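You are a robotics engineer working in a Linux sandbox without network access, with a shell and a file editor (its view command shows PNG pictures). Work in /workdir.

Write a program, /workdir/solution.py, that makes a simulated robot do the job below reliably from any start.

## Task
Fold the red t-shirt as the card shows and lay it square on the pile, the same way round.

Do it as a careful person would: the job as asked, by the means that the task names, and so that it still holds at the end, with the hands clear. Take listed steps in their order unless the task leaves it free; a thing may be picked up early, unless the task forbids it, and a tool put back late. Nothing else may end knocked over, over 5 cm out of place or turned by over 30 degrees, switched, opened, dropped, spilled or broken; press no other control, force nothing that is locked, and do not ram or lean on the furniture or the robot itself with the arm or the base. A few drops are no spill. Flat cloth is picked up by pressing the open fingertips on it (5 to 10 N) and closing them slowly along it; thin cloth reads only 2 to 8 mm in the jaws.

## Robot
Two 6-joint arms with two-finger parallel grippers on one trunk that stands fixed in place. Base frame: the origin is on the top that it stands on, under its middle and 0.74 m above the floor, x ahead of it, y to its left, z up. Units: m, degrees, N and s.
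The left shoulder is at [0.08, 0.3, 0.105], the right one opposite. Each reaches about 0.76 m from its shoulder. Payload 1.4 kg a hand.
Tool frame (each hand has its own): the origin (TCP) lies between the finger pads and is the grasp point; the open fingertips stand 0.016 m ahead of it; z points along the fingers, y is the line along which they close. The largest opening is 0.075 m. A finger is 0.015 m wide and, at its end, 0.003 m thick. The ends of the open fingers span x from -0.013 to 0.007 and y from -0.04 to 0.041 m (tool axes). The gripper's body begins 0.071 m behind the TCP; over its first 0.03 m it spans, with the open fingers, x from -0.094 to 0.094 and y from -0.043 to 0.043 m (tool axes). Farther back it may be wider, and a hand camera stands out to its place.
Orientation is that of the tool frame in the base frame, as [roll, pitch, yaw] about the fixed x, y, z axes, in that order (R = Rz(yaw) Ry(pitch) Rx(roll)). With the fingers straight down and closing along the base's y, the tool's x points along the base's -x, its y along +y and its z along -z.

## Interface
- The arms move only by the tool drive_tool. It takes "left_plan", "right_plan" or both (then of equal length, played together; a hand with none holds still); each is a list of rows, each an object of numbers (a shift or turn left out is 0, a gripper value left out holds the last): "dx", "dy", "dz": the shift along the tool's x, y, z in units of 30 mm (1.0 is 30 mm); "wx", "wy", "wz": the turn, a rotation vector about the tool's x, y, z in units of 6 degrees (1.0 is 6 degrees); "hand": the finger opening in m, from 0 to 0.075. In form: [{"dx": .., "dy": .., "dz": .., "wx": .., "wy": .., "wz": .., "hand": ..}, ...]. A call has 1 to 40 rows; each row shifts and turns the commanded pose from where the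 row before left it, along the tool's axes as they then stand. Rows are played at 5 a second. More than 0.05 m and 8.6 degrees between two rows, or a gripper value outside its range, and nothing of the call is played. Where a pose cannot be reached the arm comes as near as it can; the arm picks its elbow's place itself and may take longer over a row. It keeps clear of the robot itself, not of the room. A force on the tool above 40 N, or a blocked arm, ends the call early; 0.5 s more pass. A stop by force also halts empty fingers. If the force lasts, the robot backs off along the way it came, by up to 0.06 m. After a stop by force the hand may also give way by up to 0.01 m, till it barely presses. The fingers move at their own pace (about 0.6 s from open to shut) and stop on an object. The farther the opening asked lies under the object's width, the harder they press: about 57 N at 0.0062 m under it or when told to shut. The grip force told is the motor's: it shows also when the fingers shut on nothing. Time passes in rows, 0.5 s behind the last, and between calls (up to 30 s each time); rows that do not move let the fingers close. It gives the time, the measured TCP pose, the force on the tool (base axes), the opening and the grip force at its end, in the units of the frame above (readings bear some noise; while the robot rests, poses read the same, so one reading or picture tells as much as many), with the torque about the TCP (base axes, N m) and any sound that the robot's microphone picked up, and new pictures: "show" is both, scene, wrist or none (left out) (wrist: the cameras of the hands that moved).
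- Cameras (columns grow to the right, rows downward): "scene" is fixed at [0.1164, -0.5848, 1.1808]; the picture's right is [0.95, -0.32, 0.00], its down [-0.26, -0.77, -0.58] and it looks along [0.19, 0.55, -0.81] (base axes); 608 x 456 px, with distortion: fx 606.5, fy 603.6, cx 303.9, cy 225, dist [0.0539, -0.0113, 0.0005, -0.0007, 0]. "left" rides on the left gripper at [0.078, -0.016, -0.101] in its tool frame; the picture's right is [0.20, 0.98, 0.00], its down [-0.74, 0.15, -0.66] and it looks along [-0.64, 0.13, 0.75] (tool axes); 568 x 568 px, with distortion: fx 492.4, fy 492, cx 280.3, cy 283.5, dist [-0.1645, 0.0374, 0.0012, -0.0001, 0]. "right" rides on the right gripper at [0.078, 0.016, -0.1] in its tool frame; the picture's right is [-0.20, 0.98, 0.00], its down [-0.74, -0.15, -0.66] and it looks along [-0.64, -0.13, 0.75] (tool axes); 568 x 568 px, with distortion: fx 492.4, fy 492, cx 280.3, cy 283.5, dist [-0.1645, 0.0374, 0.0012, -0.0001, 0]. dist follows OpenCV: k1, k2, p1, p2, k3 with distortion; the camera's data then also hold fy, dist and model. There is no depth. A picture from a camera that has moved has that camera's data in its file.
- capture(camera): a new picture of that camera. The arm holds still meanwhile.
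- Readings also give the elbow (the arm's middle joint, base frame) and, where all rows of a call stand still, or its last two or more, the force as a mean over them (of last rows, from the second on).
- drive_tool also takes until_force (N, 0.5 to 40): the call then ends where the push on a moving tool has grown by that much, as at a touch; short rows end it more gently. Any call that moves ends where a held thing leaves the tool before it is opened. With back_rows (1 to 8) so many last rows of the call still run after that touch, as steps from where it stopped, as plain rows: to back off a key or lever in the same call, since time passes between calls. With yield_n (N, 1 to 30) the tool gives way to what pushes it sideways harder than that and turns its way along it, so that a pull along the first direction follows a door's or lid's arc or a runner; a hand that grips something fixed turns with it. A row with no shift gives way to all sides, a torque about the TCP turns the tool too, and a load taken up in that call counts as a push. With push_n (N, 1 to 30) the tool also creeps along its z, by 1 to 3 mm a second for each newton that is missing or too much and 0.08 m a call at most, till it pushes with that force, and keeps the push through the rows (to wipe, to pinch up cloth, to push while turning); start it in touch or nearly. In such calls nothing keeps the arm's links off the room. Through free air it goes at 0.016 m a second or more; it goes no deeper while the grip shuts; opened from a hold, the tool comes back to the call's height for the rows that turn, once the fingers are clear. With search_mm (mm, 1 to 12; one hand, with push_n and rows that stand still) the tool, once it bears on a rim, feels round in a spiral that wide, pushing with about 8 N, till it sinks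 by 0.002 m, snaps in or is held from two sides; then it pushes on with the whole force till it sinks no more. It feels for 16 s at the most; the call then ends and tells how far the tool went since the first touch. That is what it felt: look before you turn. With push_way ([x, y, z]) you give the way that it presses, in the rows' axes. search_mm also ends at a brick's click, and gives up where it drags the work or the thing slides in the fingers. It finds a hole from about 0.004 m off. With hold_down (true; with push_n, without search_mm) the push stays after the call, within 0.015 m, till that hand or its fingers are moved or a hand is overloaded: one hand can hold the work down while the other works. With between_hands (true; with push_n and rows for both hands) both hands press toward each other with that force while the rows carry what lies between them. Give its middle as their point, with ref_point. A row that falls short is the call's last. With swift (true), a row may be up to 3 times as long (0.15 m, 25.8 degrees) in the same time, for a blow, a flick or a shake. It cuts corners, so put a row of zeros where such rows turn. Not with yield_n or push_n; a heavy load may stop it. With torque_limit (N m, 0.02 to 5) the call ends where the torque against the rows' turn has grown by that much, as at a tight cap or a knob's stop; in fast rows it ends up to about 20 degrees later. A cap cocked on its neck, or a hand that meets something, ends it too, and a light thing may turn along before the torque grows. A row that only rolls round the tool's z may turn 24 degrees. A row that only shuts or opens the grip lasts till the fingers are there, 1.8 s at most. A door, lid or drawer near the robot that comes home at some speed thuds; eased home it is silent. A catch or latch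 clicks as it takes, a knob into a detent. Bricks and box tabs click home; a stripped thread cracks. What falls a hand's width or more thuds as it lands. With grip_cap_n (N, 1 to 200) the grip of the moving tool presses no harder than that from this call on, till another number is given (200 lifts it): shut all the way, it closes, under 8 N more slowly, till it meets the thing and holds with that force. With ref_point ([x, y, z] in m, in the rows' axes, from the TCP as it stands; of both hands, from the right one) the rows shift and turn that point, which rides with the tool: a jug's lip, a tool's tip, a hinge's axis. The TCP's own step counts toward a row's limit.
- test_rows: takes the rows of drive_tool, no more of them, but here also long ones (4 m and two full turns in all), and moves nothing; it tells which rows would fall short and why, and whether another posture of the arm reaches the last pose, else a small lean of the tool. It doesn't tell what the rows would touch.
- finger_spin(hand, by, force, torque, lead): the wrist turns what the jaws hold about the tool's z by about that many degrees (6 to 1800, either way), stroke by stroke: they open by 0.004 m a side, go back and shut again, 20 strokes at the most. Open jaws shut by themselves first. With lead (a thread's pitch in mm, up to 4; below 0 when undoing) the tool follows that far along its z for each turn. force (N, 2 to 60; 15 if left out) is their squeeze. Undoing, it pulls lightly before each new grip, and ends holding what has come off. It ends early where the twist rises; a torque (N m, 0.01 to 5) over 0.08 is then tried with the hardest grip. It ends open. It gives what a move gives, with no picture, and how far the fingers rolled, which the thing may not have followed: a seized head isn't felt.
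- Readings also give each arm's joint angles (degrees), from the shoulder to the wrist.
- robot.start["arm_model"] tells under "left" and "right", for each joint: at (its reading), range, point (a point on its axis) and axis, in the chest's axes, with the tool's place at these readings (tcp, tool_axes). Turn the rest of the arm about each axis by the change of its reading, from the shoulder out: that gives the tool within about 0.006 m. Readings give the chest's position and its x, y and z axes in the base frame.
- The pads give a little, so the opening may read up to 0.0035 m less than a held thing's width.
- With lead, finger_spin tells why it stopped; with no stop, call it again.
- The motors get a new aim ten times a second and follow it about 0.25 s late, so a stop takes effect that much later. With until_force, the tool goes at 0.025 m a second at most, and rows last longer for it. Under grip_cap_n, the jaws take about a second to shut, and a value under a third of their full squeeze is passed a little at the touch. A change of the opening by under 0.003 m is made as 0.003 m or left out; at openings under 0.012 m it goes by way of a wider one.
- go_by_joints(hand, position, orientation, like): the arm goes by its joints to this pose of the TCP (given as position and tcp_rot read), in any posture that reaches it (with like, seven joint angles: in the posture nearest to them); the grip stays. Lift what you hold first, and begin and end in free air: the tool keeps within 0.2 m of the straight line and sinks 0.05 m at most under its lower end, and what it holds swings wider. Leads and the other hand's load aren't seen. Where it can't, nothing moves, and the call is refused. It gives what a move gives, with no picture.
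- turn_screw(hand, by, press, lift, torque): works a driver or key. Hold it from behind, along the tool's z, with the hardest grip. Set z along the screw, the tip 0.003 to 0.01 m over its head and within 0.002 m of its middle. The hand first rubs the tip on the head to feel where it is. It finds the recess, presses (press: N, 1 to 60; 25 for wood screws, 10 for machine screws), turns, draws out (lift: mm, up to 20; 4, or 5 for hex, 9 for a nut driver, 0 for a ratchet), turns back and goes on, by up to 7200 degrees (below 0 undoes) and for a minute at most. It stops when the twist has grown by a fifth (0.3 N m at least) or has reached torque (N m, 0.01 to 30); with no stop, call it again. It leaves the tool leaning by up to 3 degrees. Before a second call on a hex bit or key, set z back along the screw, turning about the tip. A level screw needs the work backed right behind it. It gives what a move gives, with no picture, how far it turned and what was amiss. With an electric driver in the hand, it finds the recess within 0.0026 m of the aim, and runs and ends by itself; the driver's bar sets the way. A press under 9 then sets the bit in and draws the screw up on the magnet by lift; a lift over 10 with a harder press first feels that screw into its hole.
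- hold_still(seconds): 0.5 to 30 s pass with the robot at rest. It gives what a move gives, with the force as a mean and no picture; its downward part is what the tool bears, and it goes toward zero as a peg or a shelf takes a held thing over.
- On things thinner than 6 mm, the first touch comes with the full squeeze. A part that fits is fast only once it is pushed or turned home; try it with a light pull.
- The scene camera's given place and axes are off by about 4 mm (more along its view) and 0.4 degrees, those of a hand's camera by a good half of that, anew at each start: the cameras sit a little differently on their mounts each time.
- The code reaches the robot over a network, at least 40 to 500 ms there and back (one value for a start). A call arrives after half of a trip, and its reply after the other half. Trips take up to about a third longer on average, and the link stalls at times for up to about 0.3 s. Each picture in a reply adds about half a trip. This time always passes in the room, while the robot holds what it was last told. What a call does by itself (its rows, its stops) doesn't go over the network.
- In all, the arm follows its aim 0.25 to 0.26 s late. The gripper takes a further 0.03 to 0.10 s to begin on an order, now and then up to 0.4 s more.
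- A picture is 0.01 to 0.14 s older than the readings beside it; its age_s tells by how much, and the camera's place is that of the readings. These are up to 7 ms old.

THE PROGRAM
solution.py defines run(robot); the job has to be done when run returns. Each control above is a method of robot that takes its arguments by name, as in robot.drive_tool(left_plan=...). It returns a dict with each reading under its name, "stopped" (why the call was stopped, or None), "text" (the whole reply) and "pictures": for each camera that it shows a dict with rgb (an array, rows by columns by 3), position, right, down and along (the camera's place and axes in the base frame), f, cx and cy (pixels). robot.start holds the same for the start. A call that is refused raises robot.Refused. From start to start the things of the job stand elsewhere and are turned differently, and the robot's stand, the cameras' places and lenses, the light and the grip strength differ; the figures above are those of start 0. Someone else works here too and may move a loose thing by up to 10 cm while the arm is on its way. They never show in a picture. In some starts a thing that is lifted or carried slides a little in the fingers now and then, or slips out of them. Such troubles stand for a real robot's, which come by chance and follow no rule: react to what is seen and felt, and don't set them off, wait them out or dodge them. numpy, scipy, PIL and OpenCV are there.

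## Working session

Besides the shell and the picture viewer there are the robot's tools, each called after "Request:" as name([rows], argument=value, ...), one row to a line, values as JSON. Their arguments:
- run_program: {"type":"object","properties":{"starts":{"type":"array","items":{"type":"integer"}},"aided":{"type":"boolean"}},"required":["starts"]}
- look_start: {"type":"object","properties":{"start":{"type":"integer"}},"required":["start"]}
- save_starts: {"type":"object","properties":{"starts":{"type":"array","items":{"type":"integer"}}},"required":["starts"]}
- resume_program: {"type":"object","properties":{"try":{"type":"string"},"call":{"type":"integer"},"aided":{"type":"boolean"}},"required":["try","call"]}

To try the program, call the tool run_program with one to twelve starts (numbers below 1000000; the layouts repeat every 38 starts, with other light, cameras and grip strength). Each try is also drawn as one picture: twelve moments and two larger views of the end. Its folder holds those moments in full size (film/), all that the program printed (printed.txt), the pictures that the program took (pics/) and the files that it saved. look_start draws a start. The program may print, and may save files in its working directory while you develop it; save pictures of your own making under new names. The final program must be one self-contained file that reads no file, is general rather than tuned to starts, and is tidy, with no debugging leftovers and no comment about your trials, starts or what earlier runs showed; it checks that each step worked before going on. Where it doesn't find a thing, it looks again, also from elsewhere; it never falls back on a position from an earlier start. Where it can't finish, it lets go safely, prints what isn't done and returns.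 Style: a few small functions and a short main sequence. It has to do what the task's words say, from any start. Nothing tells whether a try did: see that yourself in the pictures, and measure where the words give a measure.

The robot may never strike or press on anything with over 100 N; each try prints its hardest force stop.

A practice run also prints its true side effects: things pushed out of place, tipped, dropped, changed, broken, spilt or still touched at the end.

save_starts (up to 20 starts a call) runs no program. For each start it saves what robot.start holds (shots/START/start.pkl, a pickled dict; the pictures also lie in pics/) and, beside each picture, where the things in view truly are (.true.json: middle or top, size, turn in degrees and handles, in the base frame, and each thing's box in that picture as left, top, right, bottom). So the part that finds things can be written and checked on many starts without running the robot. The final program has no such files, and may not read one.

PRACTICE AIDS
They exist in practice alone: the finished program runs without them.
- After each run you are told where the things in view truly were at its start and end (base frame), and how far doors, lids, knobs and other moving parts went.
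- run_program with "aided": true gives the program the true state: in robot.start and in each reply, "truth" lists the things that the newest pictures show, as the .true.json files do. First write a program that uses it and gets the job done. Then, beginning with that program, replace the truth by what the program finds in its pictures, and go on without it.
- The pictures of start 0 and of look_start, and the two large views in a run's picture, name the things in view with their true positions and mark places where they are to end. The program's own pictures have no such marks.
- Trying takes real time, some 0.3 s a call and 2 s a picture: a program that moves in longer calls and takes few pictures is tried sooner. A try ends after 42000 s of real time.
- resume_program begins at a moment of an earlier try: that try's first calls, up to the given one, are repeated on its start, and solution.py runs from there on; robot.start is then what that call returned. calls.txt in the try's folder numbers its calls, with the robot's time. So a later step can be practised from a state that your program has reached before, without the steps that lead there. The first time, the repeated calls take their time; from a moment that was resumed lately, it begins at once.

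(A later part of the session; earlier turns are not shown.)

```bash
cd /workdir/dev; cat parts/b_cal.py parts/c_see.py parts/d_room.py
```

```text
# ------------------------------------------------------------------------------------------------- calibration

# Spread of an arm's errors: six joint offsets, the turn and the shift of its camera, the shift of its foot.
ERROR_SPREAD = np.array([0.5, 0.15, 0.15, 3, 2, 3] + [0.25] * 3 + [0.0015] * 3 + [0.008] * 2)
TABLE_VIEWS = np.array([[22, -15, 88, 76, -45, -110], [-5, -5, 85, 72, -45, -110], [-12, -25, 95, 78, -45, -110]])
ROOM_VIEWS = np.array([[-19, 3, 85, 66, -27, -80], [0, -15, 83, 78, -59, -100], [4, -13, 101, 76, -10, -90],
                       [14, -29, 95, 74, 14, -97], [7, -27, 86, 78, 11, -87], [14, -28, 83, 79, 34, -101],
                       [-25, -27, 103, 77, 51, -99]])


def mirrored(hand, postures):
    """Postures of the left arm, for either arm."""
    return postures * np.array([SIDE[hand], 1, 1, 1, SIDE[hand], SIDE[hand]], float)


def camera_pose(view, errors):
    tip, axes = posed(view["hand"], view["q"], errors)
    return tip + axes @ (view["mount"][0] + errors[9:12]), axes @ view["mount"][1] @ turn(errors[6:9])


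def largest(mask, weight=1.0):
    """The connected part of a mask that has the most weight."""
    labels = ndimage.label(mask)[0]
    return (labels == np.bincount(labels.ravel(), (mask * weight).ravel()).argmax()) & mask


def unhidden(views):
    """The pixels of a hand's camera that its own dark fingers leave free."""
    bright = np.percentile([cv2.blur(view["rgb"], (5, 5)).max(2) for view in views], 85, axis=0)
    fingers = np.maximum.accumulate(largest(bright < 0.6 * np.median(bright[:len(bright) // 2])), 0)
    return cv2.dilate(fingers.astype(np.uint8), np.ones((13, 13))) == 0


def features(view):
    """Rays (in camera axes) and descriptors of a picture's marked spots."""
    grey = cv2.createCLAHE(3, (6, 6)).apply(cv2.GaussianBlur(view["rgb"][..., 0], (0, 0), 0.8))
    spots, marks = cv2.SIFT_create(1500, contrastThreshold=0.012).detectAndCompute(
        grey, 255 * view["unhidden"].astype(np.uint8))
    if len(spots) < 2:
        return np.ones((2, 3)), np.zeros((2, 128), np.float32)
    lens = np.array([[view["f"], 0, view["cx"]], [0, view["fy"], view["cy"]], [0, 0, 1]])
    rays = cv2.undistortPointsIter(np.array([[spot.pt] for spot in spots]), lens, np.array(view["dist"]),
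                                   None, None, (3, 20, 1e-9))[:, 0]
    return np.c_[rays, np.ones(len(rays))], np.sqrt(marks / marks.sum(1, keepdims=True))


def matches(views):
    """For each pair of views, their numbers and the rays of the spots that both show."""
    found, pairs = [features(view) for view in views], []
    for i, (rays, marks) in enumerate(found):
        for j, (other_rays, other_marks) in enumerate(found[:i]):
            likeness = marks @ other_marks.T
            best, second = likeness.argmax(1), np.partition(likeness, -2, 1)[:, -2]
            mutual = likeness.argmax(0)[best] == np.arange(len(best))
            good = mutual & (1 - likeness.max(1) < 0.6 * (1 - second))
            good &= norm(rays - other_rays[best]) > 0.01
            pairs.append((i, j, rays[good], other_rays[best[good]]))
    return pairs


def consistent(pairs):
    """A sample of the matches that agree on one camera motion per pair of views."""
    kept = []
    for i, j, a, b in pairs:
        agree = cv2.findEssentialMat(a[:, :2], b[:, :2], np.eye(3), cv2.RANSAC, 0.999, 0.002)[1] if len(a) > 11 else None
        if agree is not None and agree.sum() > max(11, len(a) / 2):
            kept += [(i, j, a[k], b[k]) for k in np.random.default_rng(0).permutation(np.flatnonzero(agree))[:50]]
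    if len(kept) < 200:
        raise Failed("the cameras show too little to calibrate the arms")
    return [np.array(column) for column in zip(*kept)]


def fit_errors(views, pairs):
    """The arms' errors that make the rays of matched spots meet."""
    i, j, a, b = consistent(pairs)

    def errors(scaled):
        return dict(zip(HANDS, scaled.reshape(2, -1) * ERROR_SPREAD))

    def misses(scaled):
        eyes, axes = map(np.array, zip(*[camera_pose(view, errors(scaled)[view["hand"]]) for view in views]))
        line, u, w = unit(eyes[j] - eyes[i]), dot(axes[i], a[:, None]), dot(axes[j], b[:, None])
        m, n = np.cross(line, u), np.cross(line, w)
        return dot(m, w) / np.sqrt(dot(m, m) + dot(n, n) + 1e-4) * views[0]["f"]

    scaled, eye = np.zeros(2 * len(ERROR_SPREAD)), np.eye(2 * len(ERROR_SPREAD))
    for round_ in range(10):
        miss = misses(scaled)
        weight = 0.4 / np.sqrt(1 + (miss / max(0.5, 8 / 2 ** round_)) ** 2)
        slopes = np.array([(misses(scaled + 1e-3 * e) - miss) * weight / 1e-3 for e in eye])
        scaled -= np.linalg.solve(slopes @ slopes.T + eye, slopes @ (miss * weight) + scaled)
    return errors(scaled)


def orbit(hand, centre):
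    """Postures that show a thing on the table from several sides."""
    side, postures = SIDE[hand], []
    for swing, z, back, tilt in ((-70, .2, .07, 0), (-35, .15, .08, -10), (0, .2, .1, 0), (35, .15, .08, -10),
                                 (70, .2, .07, 0), (30, .2, .15, 20), (-30, .23, .15, 20)):
        tip = centre - back * toward(bearing(centre - BASE[hand]) + side * swing)
        tip = vec(np.clip(tip[0], 0.19, 0.5), side * np.clip(side * tip[1], -0.15, 0.22), z)
        out = bearing(tip - BASE[hand])
        postures.append(reach(hand, tip, tool(out + np.clip(wrap(bearing(centre - tip) - out), -80, 80), tilt)))
    return postures


def calibrate(arms):
    """Looks round the room and at the shirt, learns the arms' errors, and returns the views and their matches."""
    views = []
    for hand in HANDS:
        views += arms.tour(hand, mirrored(hand, np.r_[TABLE_VIEWS, ROOM_VIEWS]))
        arms.unhidden[hand] = unhidden([view for view in views if view["hand"] == hand])
    centre = Shape([arms.placed(view) for view in views], is_red, 0.03, doubt=0.5).centre
    for hand in HANDS:
        views += arms.tour(hand, orbit(hand, centre))
        arms.unhidden[hand] = unhidden([view for view in views if view["hand"] == hand])
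    views = [arms.placed(view) for view in views]
    pairs = matches(views)
    arms.errors = fit_errors(views, pairs)
    return [arms.placed(view) for view in views], pairs


# ------------------------------------------------------------------------------------------------------ vision

CELL, CORNER = 0.002, 0.85
CELLS = np.stack(np.meshgrid(CORNER - CELL * np.arange(475), CORNER - CELL * np.arange(850), [0.0], indexing="ij"),
                 -1)[:, :, 0].astype(np.float32)


def at(chart, points):
    """A table chart's values in the cells under the points."""
    row, column = [np.clip(((CORNER - points[..., k]) / CELL + 0.5).astype(int), 0, chart.shape[k] - 1) for k in (0, 1)]
    return chart[row, column]


def depth_in(mask):
    """Distance of each cell from the mask's border, negative outside."""
    inside, outside = [cv2.distanceTransform(m.astype(np.uint8), cv2.DIST_L2, 5) for m in (mask, ~mask)]
    return (np.maximum(inside - 0.5, 0) - np.maximum(outside - 0.5, 0)) * CELL


def from_above(view, image, z):
    """An image of a view, charted onto the level plane at height z."""
    ray = (CELLS + (z * UP - view["eye"]).astype(np.float32)) @ view["axes"].astype(np.float32)
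    x, y = [ray[..., k] / np.maximum(ray[..., 2], 1e-3) for k in (0, 1)]
    k1, k2, p1, p2, _ = map(float, view["dist"])
    r = np.minimum(x * x + y * y, 1.2)
    bulge = 1 + k1 * r + k2 * r * r
    column = view["cx"] + view["f"] * (x * bulge + 2 * p1 * x * y + p2 * (r + 2 * x * x))
    row = view["cy"] + view["fy"] * (y * bulge + p1 * (r + 2 * y * y) + 2 * p2 * x * y)
    column, row = np.clip([column, row], -2, 2000).astype(np.float32)
    return cv2.remap(image.astype(np.float32), column, row, cv2.INTER_LINEAR)


def tints(view, blur=0.8):
    """Logarithms of red over green, blue over green, and green."""
    red, green, blue = np.moveaxis(np.log(cv2.GaussianBlur(view["rgb"], (0, 0), blur).astype(np.float32) + 4), -1, 0)
    return red - green, blue - green, green


def is_red(view):
    return tints(view)[0] > 0.45


def is_blue(view):
    red, blue, _ = tints(view)
    return (blue - red > 0.3) & (blue > -0.1)


def votes(views, test, z):
    """For each cell, how many views pass the test there and how many fail it."""
    tally = 0
    for view in views:
        passed = test(view)
        tally = tally + from_above(view, np.dstack([passed, ~passed]) & view["unhidden"][..., None], z)
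    return tally[..., 0], tally[..., 1]


class Shape:
    """The outline, at height z, of the largest thing that has the tested colour in the views."""

    def __init__(self, views, test, z, doubt=0.0):
        yes, no = votes(views, test, z)
        coloured = ndimage.binary_opening((yes > 0.5) & (no < 0.5 + doubt * yes))
        self.views, self.test, self.z, self.unseen = views, test, z, yes + no < 0.5
        self.mask = ndimage.binary_fill_holes(largest(coloured, yes))
        if self.mask.sum() * CELL ** 2 < 0.005:
            raise Failed("a shirt was not found")
        self.holes = self.mask & (yes < 0.5) & (no > 0.5)
        self.depth, self.centre = depth_in(self.mask), CELLS[self.mask].mean(0, dtype=float)
        cells = max(cv2.findContours(self.mask.astype(np.uint8), cv2.RETR_EXTERNAL, cv2.CHAIN_APPROX_NONE)[0], key=len)
        self.rim = ndimage.gaussian_filter1d(CELLS[cells[:, 0, 1], cells[:, 0, 0]].astype(float), 1.5, 0, mode="wrap")

    def inside(self, points):
        cells = [(CORNER - points[..., k]) / CELL for k in (0, 1)]
        return ndimage.map_coordinates(self.depth, cells, order=1, mode="nearest")

    def strayed(self, views):
        """The share of the colour that newer views show near the shape, but well outside it."""
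        yes = votes(views, self.test, self.z)[0]
        return yes[(-0.13 < self.depth) & (self.depth < -0.03)].sum() / (yes[self.depth > -0.13].sum() + 500)

    def edge(self, point, inward):
        """Where a line through the point, going inward, enters the shape."""
        line = point + np.arange(-0.04, 0.04, 0.001)[:, None] * inward
        within = self.inside(line) > 0
        if within[0] or not within.any():
            raise Failed("the shirt's edge is not where it should be")
        return line[within.argmax()]

    def extreme(self, pose, direction, x=(-1, 1), y=(-1, 1)):
        """The rim's farthest point in a direction, within the given ranges, all in the frame of a pose."""
        p = local(pose, self.rim)
        p = p[(x[0] < p[:, 0]) & (p[:, 0] < x[1]) & (y[0] < p[:, 1]) & (p[:, 1] < y[1])]
        if not len(p):
            raise Failed("the shirt is not where it should be")
        return p[dot(p, vec(*direction)).argmax()]

    def tips(self, radius=0.03):
        """The rim's corners and the directions in which they point."""
        cells = CELLS[self.mask]
        round_ = [cells[near] for near in cKDTree(cells).query_ball_point(self.rim, radius)]
        share = np.array([len(near) for near in round_]) * CELL ** 2 / (np.pi * radius ** 2)
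        share = ndimage.gaussian_filter1d(share, 2, mode="wrap")
        corners = np.flatnonzero((share == ndimage.minimum_filter1d(share, 31, mode="wrap")) & (share < 0.42))
        return self.rim[corners], unit(self.rim[corners] - [round_[k].mean(0) for k in corners]), share[corners]

    def misfit(self, poses, points, normals, scale=0.007):
        """From 0 where the outline lies on the rim to 1 where all of it is far off."""
        depths = self.inside(put(poses, np.array([points - 0.006 * normals, points + 0.006 * normals])))
        misses = (depths - [[0.006], [-0.006]]) ** 2
        return (misses / (misses + scale ** 2)).mean((-1, -2))

    def fit(self, outline, near=None, within=(0.1, 0.1, 30)):
        """The pose at which a piece of outline best lies on the rim, and its misfit."""
        points, normals = along(outline)
        if near is None:
            rim, outward = along(self.rim, 0.01)
            k = np.linspace(0, len(points) - 1, 9).astype(int)[1:-1]
            angles = (bearing(outward)[:, None] - bearing(normals[k])).ravel()
            places = np.repeat(rim, len(k), 0) - dot(turn(UP, angles), np.tile(points[k], (len(rim), 1))[:, None])
            poses = np.c_[places[:, :2], angles]
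        else:
            offsets = grid(*[np.linspace(-1, 1, 11)] * 3) * within
            poses = np.c_[put(near, offsets[:, :2])[:, :2], near[2] + offsets[:, 2]]
        middle = points.mean(0)
        poses[:, :2], points = put(poses, middle)[:, :2], points - middle
        poses = poses[np.argsort(self.misfit(poses, points, normals, 0.012))[:12]]
        for size in np.repeat([0.003, 0.0015, 0.0007], 3):
            tried = poses[:, None] + size * grid(*[[0, -1, 1]] * 3) * [1, 1, 400]
            miss = self.misfit(tried, points, normals)
            poses = tried[np.arange(len(poses)), miss.argmin(1)]
        return shifted(poses[miss.min(1).argmin()], *-middle[:2]), miss.min()


def along(corners, step=0.012):
    """Evenly spaced points and outward normals along a line of corners that runs anticlockwise."""
    corners = put((0, 0, 0), corners)
    way = np.r_[0, np.cumsum(norm(np.diff(corners, axis=0)))]
    marks = np.arange(step / 2, way[-1], step)
    behind, points, ahead = [np.stack([np.interp(marks + d, way, c) for c in corners.T], -1)
                             for d in (-step / 2, 0, step / 2)]
    return points, np.cross(unit(ahead - behind), UP)


def box(length, width):
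    return np.array([(1, -1), (1, 1), (-1, 1), (-1, -1), (1, -1)]) * (length / 2, width / 2)


# -------------------------------------------------------------------------------------------------------- room

PILE_SIZE, PILE_TOP, LOW_THING, CARD_HEIGHT = (0.22, 0.18), 0.042, 0.09, 0.27
PILE_OUTLINE = [(-0.104, 0.081), (-0.104, -0.081), (0.092, -0.081), (0.106, -0.05), (0.095, -0.025), (0.092, 0),
                (0.095, 0.025), (0.106, 0.05), (0.092, 0.081), (-0.104, 0.081)]


def cloud(views, pairs):
    """The places in space of the matched spots."""
    points = []
    for i, j, a, b in pairs:
        a, b, base = unit(a @ views[i]["axes"].T), unit(b @ views[j]["axes"].T), views[j]["eye"] - views[i]["eye"]
        normal = np.cross(a, b)
        sine = norm(normal) + 1e-9
        far_a, far_b = [dot(np.cross(base, ray), normal) / sine ** 2 for ray in (b, a)]
        good = (np.abs(normal @ base) < 0.004 * far_a * sine) & (sine > 0.08) & (far_a > 0.1) & (far_b > 0.1)
        points.append(views[i]["eye"] + a[good] * far_a[good, None])
    points = np.concatenate(points)
    return points[cKDTree(points).query_ball_point(points, 0.025, return_length=True) > 7]


def table_test(views, shirt):
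    """A test for the colour that the table has round the shirt, in each hand's camera."""
    ring, colour = (-0.07 < shirt.depth) & (shirt.depth < -0.03), {}
    for hand in HANDS:
        charts = [from_above(view, np.dstack([*tints(view, 2), view["unhidden"] & ~is_red(view)]), 0)[ring]
                  for view in views if view["hand"] == hand]
        colour[hand] = np.median(np.concatenate([chart[chart[:, 3] > 0.99, :3] for chart in charts]), 0)

    def is_table(view):
        red, blue, green = [tint - usual for tint, usual in zip(tints(view, 2), colour[view["hand"]])]
        return (np.abs(red) < 0.15) & (np.abs(blue) < 0.25) & (green > -1.0)

    return is_table


def card_heights(points):
    """A chart of the standing card, a tent whose front is the steep plane that most points lie on."""
    points = points[points[:, 2] < CARD_HEIGHT]
    if len(points) < 50:
        return np.zeros(CELLS.shape[:2])
    a, b, c = points[np.random.default_rng(0).integers(len(points), size=(3, 300))]
    normals = unit(np.cross(b - a, c - a))
    on = (np.abs(normals @ points.T - dot(normals, a)[:, None]) < 0.008) & (np.abs(np.abs(normals[:, 2:]) - 0.35) < 0.2)
    front = points[on[on.sum(1).argmax()]]
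    if len(front) < 50:
        return np.zeros(CELLS.shape[:2])
    normal = np.linalg.svd(front - front.mean(0), full_matrices=False)[2][-1]
    normal *= np.sign(normal[2])
    run = normal[2] / norm(normal[:2])
    foot = np.r_[(front.mean(0) + unit(level(normal)) * run * front[:, 2].mean())[:2], bearing(-normal)]
    left, right = np.percentile(local(foot, front)[:, 1], [0.5, 99.5]) + [-0.035, 0.035]
    x, y, _ = np.moveaxis(local(foot, CELLS), -1, 0)
    heights = np.clip(CARD_HEIGHT - (np.abs(x - CARD_HEIGHT * run) - 0.01) / run, 0, CARD_HEIGHT)
    return heights * ((left < y) & (y < right))


class Room:
    """Charts of the distance to anything but free table (clear) and to what stands on the table (space)."""

    def __init__(self, views, pairs):
        shirt = Shape(views, is_red, 0.01, doubt=0.2)
        yes, no = votes(views, table_test(views, shirt), 0)
        points = cloud(views, pairs)
        card = card_heights(points[(points[:, 2] > 0.01) & (at(shirt.depth, points) < -0.03)])
        x, y = CELLS[..., 0], np.abs(CELLS[..., 1])
        robot = (np.hypot(x, y) < 0.05) | ((x < 0.1) & (np.abs(y - 0.3) < 0.1))
        free = ((yes > no + 0.5) | (shirt.depth > -0.03)) & (card == 0) & ~robot
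        self.free = largest(depth_in(depth_in(free) > 0.02) > -0.02, shirt.mask + 1e-6)
        hull = cv2.convexHull(cv2.findNonZero(self.free.astype(np.uint8)))
        table = cv2.fillPoly(np.zeros(x.shape, np.uint8), [hull], 1) > 0
        things = table & ~self.free & (no > 1) & (depth_in(robot) < -0.03) & (depth_in(card > 0) < -0.02)
        blue = Shape(views, is_blue, 0.02, doubt=1)
        self.fixed = np.maximum(card, LOW_THING * (things & (blue.depth < -0.06)))
        self.middle = shirt.centre
        self.set_pile(np.r_[blue.centre[:2], 0])

    def set_pile(self, pile):
        under = (np.abs(local(pile, CELLS)[..., :2]) < np.divide(PILE_SIZE, 2)).all(-1)
        height = np.maximum(self.fixed, PILE_TOP * under)[::5, ::5, None]
        self.space = ndimage.distance_transform_edt(height <= 5 * CELL * np.arange(45), 5 * CELL)
        self.pile, self.clear = pile, depth_in(self.free & ~under)

    def crowding(self, points, margin):
        """Cost of points that have less than margin of free table round them, summed over the last axis."""
        return ((np.clip(margin - at(self.clear, points), 0, 0.12) / 0.025) ** 2).sum(-1)

    def clearance(self, centres):
        """How far the balls of a hand, without its fingers, and of its arm stay from the table and what is on it."""
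        centres = centres[..., 4:24, :]
        cells = np.rint((centres * [-1, -1, 1] + [CORNER, CORNER, 0]) / (5 * CELL)).astype(int)
        cells = np.moveaxis(np.clip(cells, 0, np.array(self.space.shape) - 1), -1, 0)
        return (np.minimum(self.space[tuple(cells)], centres[..., 2]) - RADII[4:24]).min(-1)
```

```bash
cd /workdir/dev; cat parts/e_plan.py parts/f_shirt.py
```

```text
# ---------------------------------------------------------------------------------------------------- planning

HOVER = 0.09
DETOURS = grid([0.2, 0.5, 0.8], [0, -25, 25], [0, -20], [0, -20, 20], [0, -30], [0], [0])
LEANS = grid(np.arange(-40, 100, 8), np.arange(-36, 37, 12))


@dataclass
class Path:
    """Tips and axes of the hands: above the cloth, on it, along their way, and twice on leaving it."""
    hands: tuple
    tips: np.ndarray
    axes: np.ndarray
    spins: list
    cost: np.ndarray

    def step(self, k, lift=0.0, width=None, **options):
        tips = narrowed(self.tips[k], width) if width else self.tips[k]
        return Step(dict(zip(self.hands, zip(tips + lift * UP, self.axes[k]))), **options)

    def steps(self, first, last, speed, spin=60, press=0):
        return [self.step(k, speed=speed, spin=spin, press=press) for k in range(len(self.tips))[first:last]]


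def narrowed(pairs, width):
    middle = pairs.mean(-2, keepdims=True)
    return middle + unit(pairs - middle) * width / 2


def heading(pairs):
    """For each of a row of pairs of points, the direction from the second to the first."""
    return np.unwrap(bearing(pairs[:, 0] - pairs[:, 1]), period=360)[:, None]


def nearer_hand(point):
    return "left" if point[1] > 0 else "right"


def stretch(hand, points):
    """Rough cost of a hand being too far out, too near its foot or behind the trunk."""
    foot, flat, z = BASE[hand][:2], points[..., :2], np.minimum(points[..., 2], 0.2)
    return (excess(norm(flat - foot) - 0.45 - z / 2, 0.075) + excess(0.2 + z / 4 - norm(flat - foot), 0.03)
            + excess(0.16 - off_line(np.zeros(2), foot, flat), 0.03))


def strain(pairs):
    """Rough cost of the worst of a row of (left, right) places of the hands."""
    left, right, a, b = level(pairs[..., 0, :]), level(pairs[..., 1, :]), level(BASE["left"]), level(BASE["right"])

    def parts(p, q, r, s):
        return np.cross(q - p, r - p)[..., 2] * np.cross(q - p, s - p)[..., 2] < 0

    apart = np.minimum(off_line(left, b, right), off_line(right, a, left))
    return (stretch("left", pairs[..., 0, :]) + stretch("right", pairs[..., 1, :])
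            + excess(np.minimum(0.22, norm(left - right)) - apart, 0.035)
            + 50 * (parts(a, left, b, right) & parts(b, right, a, left))).max(-1)


def least_strain(pairs):
    return np.minimum(strain(pairs), strain(pairs[..., ::-1, :]))


def left_first(pairs):
    """The slice that gives each hand the points of a row of pairs that suit it."""
    return slice(None, None, 1 if strain(pairs) < strain(pairs[:, ::-1]) else -1)


def risk(room, centres):
    """Cost of an arm's balls being near the robot or the room."""
    return excess(0.03 - own_gap(centres), 0.012) + np.minimum(excess(0.025 - room.clearance(centres), 0.01), 60)


def rated(room, hand, tips, axes):
    """Joint angles, balls and cost of poses."""
    q, margin = joints_for(hand, tips, axes)
    centres = balls(hand, q)
    return q, centres, excess(12 - margin, 5) + risk(room, centres)


def postures(room, hand, tips, yaw, wish, spins):
    """Axes, balls, cost and roll for each spin of the fingers, each point of a path and each lean of the hand."""
    out = np.unwrap(bearing(tips - BASE[hand]), period=360)
    wanted = np.unwrap(yaw, period=360) - out
    wanted = wrap(wanted[1] + spins[:, None]) + wanted - wanted[1]
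    roll = np.clip(wanted, -105, 105)
    leans = toward(out - 90)[:, None] * LEANS[:, :1] + toward(out)[:, None] * LEANS[:, 1:]
    axes = turn(leans) @ tool(out + roll)[:, :, None]
    axes[:, 1] = tool(yaw[1] + spins[:, None], np.linspace(-44, 44, len(LEANS)))
    q, centres, cost = rated(room, hand, tips[:, None], axes)
    care = np.where(tips[:, 2] < 0.1, 4, 0.5) + 8 * (np.arange(len(tips)) == 1)
    cost += (1 - dot(axes[..., 2], wish[:, None])) * care[:, None]
    cost += ((wanted - roll) ** 2 * care / 4000 + (wrap(2 * spins[:, None]) / 60) ** 2 / len(tips))[..., None]
    return axes, centres, cost, q[..., 5]


def smoothest(axes, cost, roll):
    """Indices of the spin and of the leans that make the cheapest smooth path."""
    fingers, total, back = axes[..., 2], cost[:, 0], []
    for k in range(1, cost.shape[1]):
        bend = np.abs(1 - fingers[:, k] @ np.swapaxes(fingers[:, k - 1], 1, 2))
        ways = total[:, None] + 20 * bend ** 1.5 + 100 * (np.abs(roll[:, k, :, None] - roll[:, k - 1, None]) > 120)
        back.append(ways.argmin(-1))
        total = ways.min(-1) + cost[:, k]
    spin, *leans = np.unravel_index(total.argmin(), total.shape)
    for best in back[::-1]:
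        leans.insert(0, best[spin, leans[0]])
    return spin, np.arange(len(leans)), leans


def clash(a, b):
    return excess(0.03 - gap(a, b), 0.012)


def plan(room, hands, tips, yaw, lean=0.45, slack=15, spins=None):
    """Finds the hands' orientations along tips (point, hand), which begin on the cloth and end where it is let go.

    The fingers close across yaw, give or take slack, and at the end they lean back toward where they came from.
    """
    back = lean * unit(level(tips[-1] - tips[-2]))
    out = tips[-1] + 0.03 * unit(UP + back) + 0.006 * unit(back)
    yaw = np.pad(yaw + 0 * tips[..., 0], ((1, 2), (0, 0)), "edge")
    tips = np.r_[[tips[0] + HOVER * UP], tips, [out, out + 0.07 * UP]]
    inward = level(tips[:, ::-1] - tips)
    wish = unit(inward) * np.clip((0.24 - norm(inward)) * 3.5, 0, 0.45)[..., None] - UP
    wish[-4:-1] -= back
    spins = spins or [grid(np.arange(-slack, slack + 1, 15), [0, 180]).sum(1)] * len(hands)
    axes, centres, cost, roll = zip(*[postures(room, hand, tips[:, i], yaw[:, i], unit(wish[:, i]), spins[i])
                                      for i, hand in enumerate(hands)])
    picks, total = list(map(smoothest, axes, cost, roll)), 0
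    for i in (0, 1, 0) * (len(hands) - 1):
        other = centres[1 - i][picks[1 - i]]
        if clash(centres[i][picks[i]], other).sum() > 0.1:
            picks[i] = smoothest(axes[i], cost[i] + clash(centres[i], other[:, None]), roll[i])
        total = clash(centres[i][picks[i]], other)
    return Path(hands, tips, np.stack([a[pick] for a, pick in zip(axes, picks)], 1),
                [s[[pick[0]]] for s, pick in zip(spins, picks)], total + sum(c[pick] for c, pick in zip(cost, picks)))


def detours(room, starts, goals):
    """For both hands, joint angles to pass on the way to their goals, so as to keep off the room and each other."""
    vias, centres, cost, share = [], [], [], np.linspace(0, 1, 6)[1:, None]
    for hand in HANDS:
        start, goal = starts[hand], goals.get(hand, starts[hand])
        options = DETOURS if hand in goals else DETOURS[:1]
        via = np.clip(start + (goal - start) * options[:, :1] + options[:, 1:], LOW + 1, HIGH - 1)[:, None]
        centres.append(balls(hand, np.concatenate([start + (via - start) * share, via + (goal - via) * share], 1)))
        cost.append((risk(room, centres[-1]) + excess(0.12 - centres[-1][..., :2, 2].min(-1), 0.02)).sum(1)
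                    + norm(options[:, 1:]) / 10 + np.abs(options[:, 0] - 0.5))
        vias.append(via[:, 0])
    left, right = [np.argsort(c)[:20] for c in cost]
    total = cost[0][left, None] + cost[1][right] + clash(centres[0][left, None], centres[1][right]).sum(-1)
    i, j = np.unravel_index(total.argmin(), total.shape)
    return {hand: via for hand, via in zip(HANDS, (vias[0][left[i]], vias[1][right[j]])) if hand in goals}


def view_postures(room, hand, target, count):
    """Joint angles from which a hand's camera looks down on the target from different sides."""
    slant, side, spin, far = grid(np.arange(0, 57, 8), np.arange(0, 360, 30), np.arange(0, 360, 15), [0.35, 0.4]).T
    mount, ray = vec(0.081, -0.016 * SIDE[hand], -0.117), unit(vec(-0.45, 0.1 * SIDE[hand], 0.88))
    axes = turn(toward(side), slant) @ tool(spin) @ turn(unit(np.cross(ray, UP)), np.degrees(np.arccos(ray[2])))
    eyes = target - far[:, None] * (axes @ ray)
    tips = eyes - axes @ mount
    q, _, cost = rated(room, hand, tips, axes)
    cost += slant / 10 + 15 * (0.4 - far) + excess(0.16 - tips[:, 2], 0.02)
    chosen = []
    for _ in range(count):
        chosen.append(cost.argmin())
        cost += 4 * np.exp(-(norm(eyes - eyes[chosen[-1]]) / 0.12) ** 2)
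    return q[chosen]


# ------------------------------------------------------------------------------------------- the shirt's shapes

# Length, half the body's width, half the folded width, and how much cloth a pinch at an edge takes.
LENGTH, BODY, STRIP, BITE = 0.44, 0.155, 0.09, 0.022
NECK = [(-0.05, -0.14), (-0.012, -0.058), (0, -0.05), (-0.008, 0), (0, 0.05), (-0.012, 0.058), (-0.05, 0.14)]
HALF_FOLDED = [(-0.19, -0.14), (-0.197, -0.18), (-0.115, -0.225), *NECK[:-1], (-0.03, STRIP),
               (-LENGTH, STRIP), (-LENGTH, -0.135), (-0.19, -0.14)]


def sided(outline, side):
    """An outline of a shirt whose left side (1) is folded in, for either side."""
    return (np.array(outline) * [1, side])[::side]


def end_of(depth, half_width):
    """The outline of a square end at the origin, with its two sides."""
    return [(depth, half_width), (0, half_width), (0, -half_width), (depth, -half_width)]


def shows_print(shirt):
    return shirt.holes.sum() * CELL ** 2 > 0.001


def flat_frames(shirt):
    """Poses of the hem and of the collar of a shirt that lies spread out, or None if it doesn't."""
    hem, miss = shirt.fit(end_of(0.17, BODY))
    length = shirt.extreme(hem, (1, 0), y=(-0.08, 0.08))[0]
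    collar, neck_miss = shirt.fit(NECK, shifted(hem, length), (0.012, 0.03, 10))
    if miss < 0.4 and neck_miss < 0.5 and 0.28 < length < 0.47:
        return hem, shifted(collar, 0, -local(hem, collar)[1] / 2)
    return None


def half_frames(shirt, side):
    """A half-folded shirt's pose, going by its folded edge, and the pose of its collar."""
    pose, miss = shirt.fit(sided(HALF_FOLDED, side))
    if miss > 0.55:
        raise Failed("the first side is not folded in straight")
    pose = shirt.fit(sided([(-0.04, STRIP), (-LENGTH, STRIP), (-LENGTH, 0)], side), pose, (0.02, 0.02, 5))[0]
    top = shirt.extreme(pose, (1, 0), y=(-0.08, 0.08))[0]
    return pose, shirt.fit(sided(NECK[:-1], side), shifted(pose, top), (0.012, 0.035, 12))[0]


def packet_frame(shirt, angle):
    """Pose and size of a folded shirt whose collar points roughly along angle."""
    pose, size = np.r_[shirt.centre[:2], angle], PILE_SIZE
    for within in (30, 6):
        pose, miss = shirt.fit(box(*size), pose, (0.015, 0.015, within))
        low, high = np.percentile(local(pose, CELLS[shirt.mask])[:, :2], [2, 98], axis=0)
        pose, size = shifted(pose, *(low + high) / 2), (high - low) / 0.96
    if miss > 0.6 or np.abs(size - PILE_SIZE).max() > 0.04:
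        raise Failed("the folded shirt is not square or not of the pile's size")
    return pose, size


def collar_marks(pile, pose):
    """How strongly dark seams show where the collar of a folded shirt at this pose would be."""
    patch, total = put(pose, grid(np.arange(0.04, 0.08, CELL), np.arange(-0.045, 0.045, CELL))), 0
    for view in pile.views:
        seams = np.abs(tints(view, 2)[2] - tints(view, 7)[2]) * view["unhidden"]
        total = total + at(from_above(view, np.dstack([seams, view["unhidden"]]), PILE_TOP), patch).sum(0)
    return total[0] / (total[1] + 1)


def pile_frame(pile):
    pose = pile.fit(PILE_OUTLINE)[0]
    pose = max(pose, shifted(pose, 0, 0, 180), key=lambda way: collar_marks(pile, way))
    pose, miss = pile.fit(PILE_OUTLINE, pose, (0.015, 0.015, 8))
    if miss > 0.5:
        raise Failed("the pile was not made out")
    return pose


# ------------------------------------------------------------------------------------------- where to work on it

PLACES = grid(np.arange(0.1, 0.56, 0.015), np.arange(-0.39, 0.4, 0.015), np.arange(-180, 180, 7.5))
CLIMB_GAP = 0.04


def arc(start, end):
    """The way of points that are folded over from start to end."""
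    t = np.linspace(0, np.pi, 7)[:, None, None]
    rise = 0.42 * norm(end - start)[:, None] * np.sin(t)
    return start + (end - start) * (t / (2 * np.pi) + (1 - np.cos(t)) / 4) + rise * UP


def laying(length, far):
    """Distance from its end point, and height, along the way of a hand that lays down a hanging cloth.

    The hand starts at far; if that is less than the cloth's length, the rest is laid as a pleat.
    """
    near = 0.125 + (length - far) / 2
    slope = [(far - 0.55 * length, 0.45 * length)]
    if far < length:
        slope = [(near, length - 0.9 * (far - near)), (near - 0.02, 0.06)]
    between = ((far + slope[0][0]) / 2, (length + slope[0][1]) / 2 - 0.005)
    return np.array([(far, length + 0.06), (far, length - 0.015), between, *slope, (0.04, 0.03), (0, 0.007)])


def laying_back(end, length, far, width):
    """The (left, right) places of hands that lay a cloth down along -x."""
    return np.array([[(end + x, y, z) for y in (width / 2, -width / 2)] for x, z in laying(length, far)])


def laying_sideways(side):
    """The (left, right) places of hands that lay a shirt down by the line of its first fold."""
    way = laying(STRIP + 0.24, STRIP + 0.29)
    way[0, 1] -= 0.03
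    ends = (-0.017 - BITE, BITE - LENGTH)[::side]
    return np.array([[(x, side * (STRIP - y), z) for x in ends] for y, z in way])


def on_trunk(x, half_width):
    """For all places, the cost of a rectangle of cloth being near the trunk."""
    trunk = -dot(turn(UP, -PLACES[:, 2]), level(PLACES)[:, None])
    return excess(0.08 - norm(trunk - np.clip(trunk, (x[0], -half_width, 0), (x[1], half_width, 0))), 0.015)


def cheapest(rough, exact):
    """The least cost of all places, and that place. The exact cost is added for those of least rough cost."""
    guess, found = rough.copy(), []
    for _ in range(7):
        k = guess.argmin()
        extra = 0.5 * exact(PLACES[k]).cost.sum()
        found.append((rough[k] + extra, k))
        apart = np.hypot(norm(PLACES[:, :2] - PLACES[k, :2]) / 0.04, wrap(PLACES[:, 2] - PLACES[k, 2]) / 12)
        guess = np.maximum(guess, rough + extra * np.exp(-apart ** 2))
    return min(found)[0], PLACES[min(found)[1]]


def plan_fold(room, tips, yaw, lean):
    return plan(room, HANDS, tips[:, left_first(tips)], yaw, lean)


def plan_hang(room, grips, yaw, lay, slack=15, spins=None):
    """A path that lifts the shirt by its grips, spreads the hands above the start of lay, and goes along that."""
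    halfway = level(0.65 * grips + 0.35 * lay[0]) + lay[0, 0, 2] / 2 * UP
    loose = min(norm(grips[0] - grips[1]), norm(lay[0, 0] - lay[0, 1]))
    tips = np.r_[[grips], narrowed(np.array([halfway, lay[0]]), loose), lay]
    return plan(room, HANDS, tips, yaw + heading(tips) - heading(tips)[0], slack=slack, spins=spins)


def strip_place(room, side):
    """Where to lay the shirt with this side folded in, so that the other folds can be made there."""
    lay, outline = laying_sideways(side), along(sided(HALF_FOLDED, side), 0.11)[0]
    edge = np.array([(0.015 - LENGTH, -side * (BODY - 0.012), 0), (-0.125, -side * 0.225, 0)])
    hem = np.array([(0.012 - LENGTH, y, 0) for y in (0.072, -0.072)])
    second, last = arc(edge, edge * [1, -1, 1] - vec(0, 2 * side * STRIP)), arc(hem, hem * [0, 1, 1] + (-0.03, 0, 0.018))
    rough = (2 * room.crowding(put(PLACES, outline), 0.02) + 6 * room.crowding(put(PLACES, edge), 0.04)
             + on_trunk((-LENGTH, 0), STRIP) + strain(put(PLACES, lay[[0, -2, -1]]))
             + least_strain(put(PLACES, second[[0, -1]])) + 0.4 * least_strain(put(PLACES, last[::3])))
    return cheapest(rough, lambda place: plan_fold(room, put(place, last), place[2] + 90, 0.45))


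def first_grips(hem, collar, side):
    """The (left, right) points on the line of the first fold."""
    return np.stack([put(collar, (-0.03, -side * (STRIP + 0.005))), put(hem, (0, -side * STRIP))][::side], -2)


def first_cost(room, hem, collar, side):
    grips = first_grips(hem, collar, side)
    return 2 * strain(grips[..., None, :, :]) + room.crowding(grips, 0.06)


def flat_lay(room, grips, yaw):
    """The hands' way to lay the shirt flat by its hem, with a pleat where the table is short."""
    found = []
    for length in (0.41, 0.365, 0.32):
        lay = laying_back(BITE - length, LENGTH - BITE, length - BITE, 0.26)
        hems = np.c_[put(PLACES, (-length, 0))[:, :2], PLACES[:, 2]]
        onward = [cost + first_cost(room, hems, PLACES, side) for side, (cost, _) in room.strips.items()]
        rough = (strain(put(PLACES, lay[[0, -2, -1]])) + on_trunk((-length, 0), BODY) + np.min(onward, 0)
                 + 0.5 * room.crowding(put(PLACES, [*NECK[::2], (-length, BODY), (-length, -BODY)]), 0.02)
                 + 0.1 * room.crowding(put(PLACES, [(-0.15, 0.22), (-0.15, -0.22)]), 0))
        cost, place = cheapest(rough, lambda place: plan_hang(room, grips, yaw, put(place, lay)))
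        found.append((cost + excess(LENGTH - length, 0.05), put(place, lay)))
    return min(found, key=lambda option: option[0])[1]


def open_lay(room, grips, yaw):
    """The hands' way to lay the shirt down by its cuffs, so that they can reach its hem afterwards."""
    lay, hem = laying_back(-0.28, 0.28, 0.33, 0.455), put(PLACES, [(0, BODY), (0, -BODY)])
    lay[0, :, 2] = 0.4
    rough = (strain(put(PLACES, lay[[0, -2, -1]])) + on_trunk((-0.28, 0), 0.22)
             + room.crowding(hem, 0.07) + 2 * least_strain(hem[:, None]) + 3 * room.crowding(put(PLACES, lay[-1]), 0.05)
             + room.crowding(put(PLACES, grid([-0.056, -0.14, -0.224], [-0.15, -0.05, 0.05, 0.15])), 0))
    return put(cheapest(rough, lambda place: plan_hang(room, grips, yaw, put(place, lay), 45))[1], lay)


def packet_crowding(room, poses, margin=0.02):
    return room.crowding(put(poses, grid([-0.5, 0, 0.5], [-0.5, 0, 0.5]) * PILE_SIZE), margin)


def flip_places(room, packet):
    """Where the packet is to lie before and after it is turned over."""
    x, y, angle = grid(np.arange(0.3, 0.4, 0.015), np.arange(-0.15, 0.16, 0.025), [-160, 160]).T
    starts, ends = np.c_[x - 0.08, y, angle], np.c_[x, y, 0 * x]
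    cost = (packet_crowding(room, starts) + packet_crowding(room, ends + (0.015, 0, 0)) + ((x - 0.39) / 0.05) ** 2
            + (y / 0.12) ** 2 + 5 * norm(starts[:, :2] - packet[:2]) + np.abs(wrap(angle - packet[2])) / 90)
    return starts[cost.argmin()], ends[cost.argmin()]


def half_size(size, direction):
    """Half a packet's extent along one of its four directions."""
    return np.abs(toward(direction)[..., :2]) @ size / 2


def climb_start(room, packet):
    """The packet's place beside the pile, and the direction (in the pile's frame) in which that lies."""
    direction, aside = grid([90, -90, 0, 180], np.arange(-0.08, 0.081, 0.01)).T
    far = 2 * half_size(PILE_SIZE, direction) + CLIMB_GAP
    places = put(room.pile, toward(direction) * far[:, None] + toward(direction + 90) * aside[:, None])
    starts, hand = np.c_[places[:, :2], room.pile[2] + 0 * far], nearer_hand(room.pile)
    cost = (packet_crowding(room, starts) + stretch(hand, places) + (aside / 0.02) ** 2
            + 10 * (direction == 0) + 30 * (direction == 180)
            + 100 * (off_line(level(room.pile), level(packet), places) < 0.12))
    return starts[cost.argmin()], direction[cost.argmin()]


def slide_way(room, start, goal):
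    """Poses by which a packet gets to the goal without brushing anything."""
    change = np.r_[(goal - start)[:2], wrap(goal[2] - start[2])]
    vias = grid(np.arange(-0.12, 0.13, 0.02), np.arange(-0.12, 0.13, 0.02), [0, 0.5, 1])
    vias = np.c_[vias[:, :2] + change[:2] / 2, vias[:, 2] * change[2]][:, None]
    share = np.linspace(0, 1, 5)[1:, None]
    ways = start + np.concatenate([0 * vias, vias * share, vias + (change - vias) * share], 1)
    effort = ((np.diff(ways, axis=1) * [30, 30, 0.03]) ** 2).sum((1, 2))
    return ways[(packet_crowding(room, ways).sum(1) + effort).argmin()]
```

```bash
cd /workdir/dev; cat harness.py x_log.py x_full.py vw.py; ls; ls ../runs | tail -40
```

```text
# ==== development harness (not part of the final program) ====
import os as _os, pickle as _pickle, sys as _sys, time as _time, traceback as _tb
_KNOWN = {h + '_' + k for h in HANDS for k in ('position', 'tcp_rot', 'contact_force', 'mean force', 'ft_torque', 'opening', 'grasp_force', 'joint angles', 'elbow')} | {'time_s', 'chest position', 'chest axes'}
_LOG = []; _FILE = [None]; _STATE = {}
def note(*a):
    if _FILE[0] is None: _FILE[0] = open('notes.txt', 'w')
    print(*[np.round(x, 3).tolist() if isinstance(x, (np.ndarray, float, np.floating)) else x for x in a], file=_FILE[0], flush=True)
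def _pack(v): return {**v, 'rgb': cv2.imencode('.jpg', v['rgb'], [cv2.IMWRITE_JPEG_QUALITY, 93, cv2.IMWRITE_JPEG_SAMPLING_FACTOR, cv2.IMWRITE_JPEG_SAMPLING_FACTOR_444])[1], 'unhidden': None}
class Spy:
    def __init__(s, robot): s.r = robot; s.start = robot.start; s.Refused = robot.Refused; s.n = 0
    def drive_tool(s, **k):
        f = _sys._getframe(2); names = []
        while f and len(names) < 4:
            if not f.f_code.co_name.startswith(('<', '_')) and f.f_code.co_name not in ('travel', 'tries') and f.f_code.co_name not in names: names.append(f.f_code.co_name)
            f = f.f_back
        if names[0] in _STATE.get('scene', ()) and names[:2] != ['park', 'tour']: k['show'] = 'both' if k['show'] == 'wrist' else 'scene'
        t = _time.time(); r = s.r.drive_tool(**k); s.n += 1; A = _STATE['arms']; A.reply = r
        hands = [h for h in HANDS if h + '_plan' in k]
        extra = [l[:220] for l in r['text'].split('\n') if l and l.split(':')[0].strip() not in _KNOWN and 'joints allow' not in l and 'so far' not in l]
        note('#%d' % s.n, '<'.join(names[:3]), 't=%.0f real=%.0f rows=%d%s' % (r['time_s'], _time.time() - t, len(k[hands[0] + '_plan']), 'S' * k['swift']),
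             *['%s%s e%s F%s o%.4f' % (h[0], np.round(A.pose(h)[0] * 1e3).astype(int).tolist(), np.round((A.pose(h)[0] - posed(h, A.q[h], A.errors[h])[0]) * 1e3).astype(int).tolist(), np.round(r[h + '_contact_force']).astype(int).tolist(), r[h + '_opening']) for h in hands], *extra)
        if extra: print('#%d' % s.n, names[:2], *[e[:150] for e in extra])
        _LOG.append(dict(n=s.n, names=names, time=r['time_s'], truth=r.get('truth'), pics={c: _pack(A.view(c) if c in HANDS else p) for c, p in r['pictures'].items()},
                         tips={h: A.pose(h) for h in HANDS}, state=_pickle.dumps({a: getattr(A, a) for a in ('q', 'sent', 'way', 'push', 'errors')})))
        return r
_init = Arms.__init__
def _spied(s, robot): _STATE['arms'] = s; _init(s, Spy(robot))
Arms.__init__ = _spied
def save():
    A = _STATE['arms']
    _pickle.dump(dict(log=_LOG, unhidden=A.unhidden, errors=A.errors, **{k: v for k, v in _STATE.items() if k != 'arms'}), open('log.pkl', 'wb'))
def start_no(): return int(_os.getcwd().split('start')[-1].split('_')[0])
def resumed(robot, run):
    A = Arms(robot); D = _pickle.load(open(f'/workdir/runs/{run}/log.pkl', 'rb'))
    e = min(D['log'], key=lambda l: abs(l['time'] - robot.start['time_s'])); print('resumed at', e['n'], e['names'], e['time'], robot.start['time_s'])
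    for k, v in _pickle.loads(e['state']).items(): setattr(A, k, v)
    A.unhidden = D['unhidden']; A.robot.n = e['n']; return A, D
def _who(k=2):
    f = _sys._getframe(k)
    while f.f_code.co_name.startswith(('<', '_')): f = f.f_back
    return f.f_code.co_name
def _watch(owner, name, tell):
    inner = owner[name] if isinstance(owner, dict) else getattr(owner, name)
    def _outer(*a, **k):
        try: r = inner(*a, **k)
        except Failed as e:
            note('   ', name + '<' + _who(), 'FAILED', str(e)); raise
        note('   ', name + '<' + _who(), *tell(r, *a, **k)); return r
    owner.__setitem__(name, _outer) if isinstance(owner, dict) else setattr(owner, name, _outer)
_G = globals()
_watch(Shape, 'fit', lambda r, *a, **k: r)
_watch(Shape, 'strayed', lambda r, *a: [r])
_watch(_G, 'tighten', lambda r, *a: [r])
_watch(_G, 'packet_frame', lambda r, *a: r)
_watch(_G, 'shows_print', lambda r, s: [r, int(s.holes.sum())])
_watch(_G, 'strip_place', lambda r, *a: r)
_watch(_G, 'flip_places', lambda r, *a: r)
_watch(_G, 'climb_start', lambda r, *a: r)
_watch(_G, 'half_frames', lambda r, s, side: ['side', side, 'off', -side * local(r[0], r[1])[1]])
_press_on = press_on
def press_on(arms, shirt, path, *a):
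    note('    path', _who(), np.round(path.cost).astype(int).tolist(), 'spins', [int(s[0]) for s in path.spins], 'cpu %.0f rss %d' % (_time.process_time(), __import__('resource').getrusage(0).ru_maxrss // 1024))
    _STATE.setdefault('paths', []).append(dict(n=arms.robot.n, tips=path.tips, hands=path.hands, rim=shirt.rim)); save()
    return _press_on(arms, shirt, path, *a)
_Room = Room.__init__
def _room(s, *a): _Room(s, *a); _STATE['room'] = dict(free=s.free, fixed=s.fixed.astype(np.float32), middle=s.middle)
Room.__init__ = _room
_run = run
ATTEMPTS = 1
def run(robot):
    _STATE['scene'] = ('carry', 'pinch', 'park', 'slide')
    try: _run(robot)
    except Exception: _tb.print_exc(limit=-3, file=_sys.stdout)
    finally: save()
from ld import *
from util import project
from t7 import crop,mark
import functools
load=functools.lru_cache(14)(load)
def looks(D):
    """groups of tour pictures between manipulations: dict(n, what, views(packed), truth, after)"""
    out=[];last='start'
    for l in D['log']:
        if l['names'][0]=='tour':
            if 'calibrate' in l['names'] or 'find_pile' in l['names']: continue
            if not out or out[-1]['closed']: out.append(dict(n=l['n'],after=last,views=[],closed=False,truth=None))
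            out[-1]['views']+=[v for c,v in l['pics'].items() if c in HANDS]
            for t in l['truth'] or []:
                if t.get('name','').startswith('red'): out[-1]['truth']=t
        elif 'tour' not in l['names']:
            if out: out[-1]['closed']=True
            for k in ('lay_by_corners','lay_by_hem','lay_over','fold_second_side','fold_hem','slide','turn_packet_over','draw_onto_pile','smooth','comb'):
                if k in l['names']: last=k.replace('lay_by_','').replace('fold_','')
    return out
def top(D,L,z=.004,box_=(.62,.0,.48,-.3),scale=.8,paths=True):
    V=[unpack(D,v) for v in L['views']];P=[p for p in D.get('paths',[]) if p['n']>=L['n']][:1]
    return paint(photo(V,z),[P[0]['tips'][1:-2,i] for i in range(len(P[0]['hands']))] if P and paths else [],P[0]['tips'][1] if P and paths else [],crop=box_,scale=scale)
def scene(D,l,size=300,centre=None,half=.36):
    v=unpack(D,l['pics']['scene']);c=vec(.33,.08,.12) if centre is None else centre
    u=project(v,c);r=v['f']*half/((c-v['position'])@v['along'])
    M=np.array([[2*r/size,0,u[0]-r],[0,2*r/size,u[1]-r]]);return cv2.warpAffine(v['rgb'],M,(size,size),flags=cv2.INTER_CUBIC|cv2.WARP_INVERSE_MAP)
def runs(no): return sorted([p.split('/')[-1] for p in glob.glob(f'/workdir/runs/{no:03d}_start*')],key=lambda s:int(s.split('start')[1]))
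def show(ims,n,lab=None,name='t'): mont(ims,n,f'/workdir/tmp/{name}.png',lab)
def sheet(D,L,box_=(.55,.0,.42,-.28),scale=.85,z=.004,truth=True):
    V=[unpack(D,v) for v in L['views']];t=L['truth'];K=np.array(t['own_corners']+[t['neck']]) if t and truth else [];P=[p for p in D.get('paths',[]) if p['n']>=L['n']][:1]
    return paint(photo(V,z),[put(np.r_[g[:2],0],box(.012,.012)) for g in (P[0]['tips'][1] if P else [])],dots=K,crop=box_,scale=scale)
def table(no,rows,n=4,**k):
    ims=[];lab=[]
    for s,ks in rows:
        D=load(f'{no:03d}_start{s}');L=looks(D)
        for i in ks: ims.append(sheet(D,L[i],**k));lab.append('%d %d %s'%(s,i,L[i]['after']))
    show(ims,n,lab)
def near(D,L,half=.17,z=.012,ang=None,res=.001):
    V=[unpack(D,v) for v in L['views']];t=L['truth'];K=np.array(t['own_corners']+[t['neck']]);c=np.array(t['centre']);g=np.r_[c[:2],bearing(K[4]-c) if ang is None else ang]
    z=z+(.042 if c[2]>.04 else 0);im=crop(photo(V,z),g,(half,-half),(half*.88,-half*.88),res);m=lambda P,c,**k:mark(im,g,P,c,half,half*.88,res,**k)
    m(K[:2],(0,255,0));m(K[2:4],(0,0,255));m(K[4],(255,0,255));C=np.array(t['corners']);m(np.r_[C,C[:1]],(255,255,255),line=True)
    for p in [p for p in D.get('paths',[]) if p['n']>=L['n']][:1]: m(p['tips'][1],(255,255,0))
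    s=sorted([norm(C[1]-C[0]),norm(C[2]-C[1])]);cv2.putText(im,'%dx%d h%d'%(s[1]*1e3,s[0]*1e3,t['top_z']*1e3),(4,im.shape[0]-6),0,.55,(0,0,0),2);return im
def room_of(D,n):
    r=Room.__new__(Room);r.__dict__.update(D['room']);b=troom.LY[n%38]['folded blue t-shirt'];r.set_pile(np.r_[b['centre'][:2],b['yaw']+90]);return r
E3.py
E4.py
__pycache__
all4.sh
c10.py
c11.py
c12.py
c13.py
c4.py
c5.py
c6.py
c7.py
c8.py
c9.py
cal.py
cal2.py
cal3.py
col.py
d1.py
d2.py
d3.py
dry.py
ed.py
edges.py
ev.py
ex.py
fake.py
fk2.py
fk3.py
fk4.py
harness.py
hf.py
job.py
k3.py
kin.py
kin2.py
lay.py
ld.py
lib.py
lv.py
m3.py
mot.py
mot2.py
old1
parts
place.py
plan.py
pr.py
pr2.py
rm.py
rp.py
rz.py
see.py
sq.py
sv.py
t1.py
t10.py
t11.py
t12.py
t2.py
t3.py
t4.py
t5.py
t6.py
t7.py
t8.py
t9.py
tp.py
troom.py
tv.py
util.py
vw.py
x_full.py
x_log.py
x_percept.py
014_start16
014_start17
014_start18
014_start21
014_start26
014_start3
014_start34
014_start7
014_start8
015_start18
016_start18
017_start18
018_start18
019_start18
020_start18
021_start18
022_start39
022_start42
022_start44
022_start47
022_start49
022_start50
022_start57
022_start58
022_start64
022_start66
022_start69
022_start72
023_start104
023_start107
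023_start110
023_start79
023_start82
023_start83
023_start86
023_start87
023_start88
023_start92
023_start94
023_start96
```

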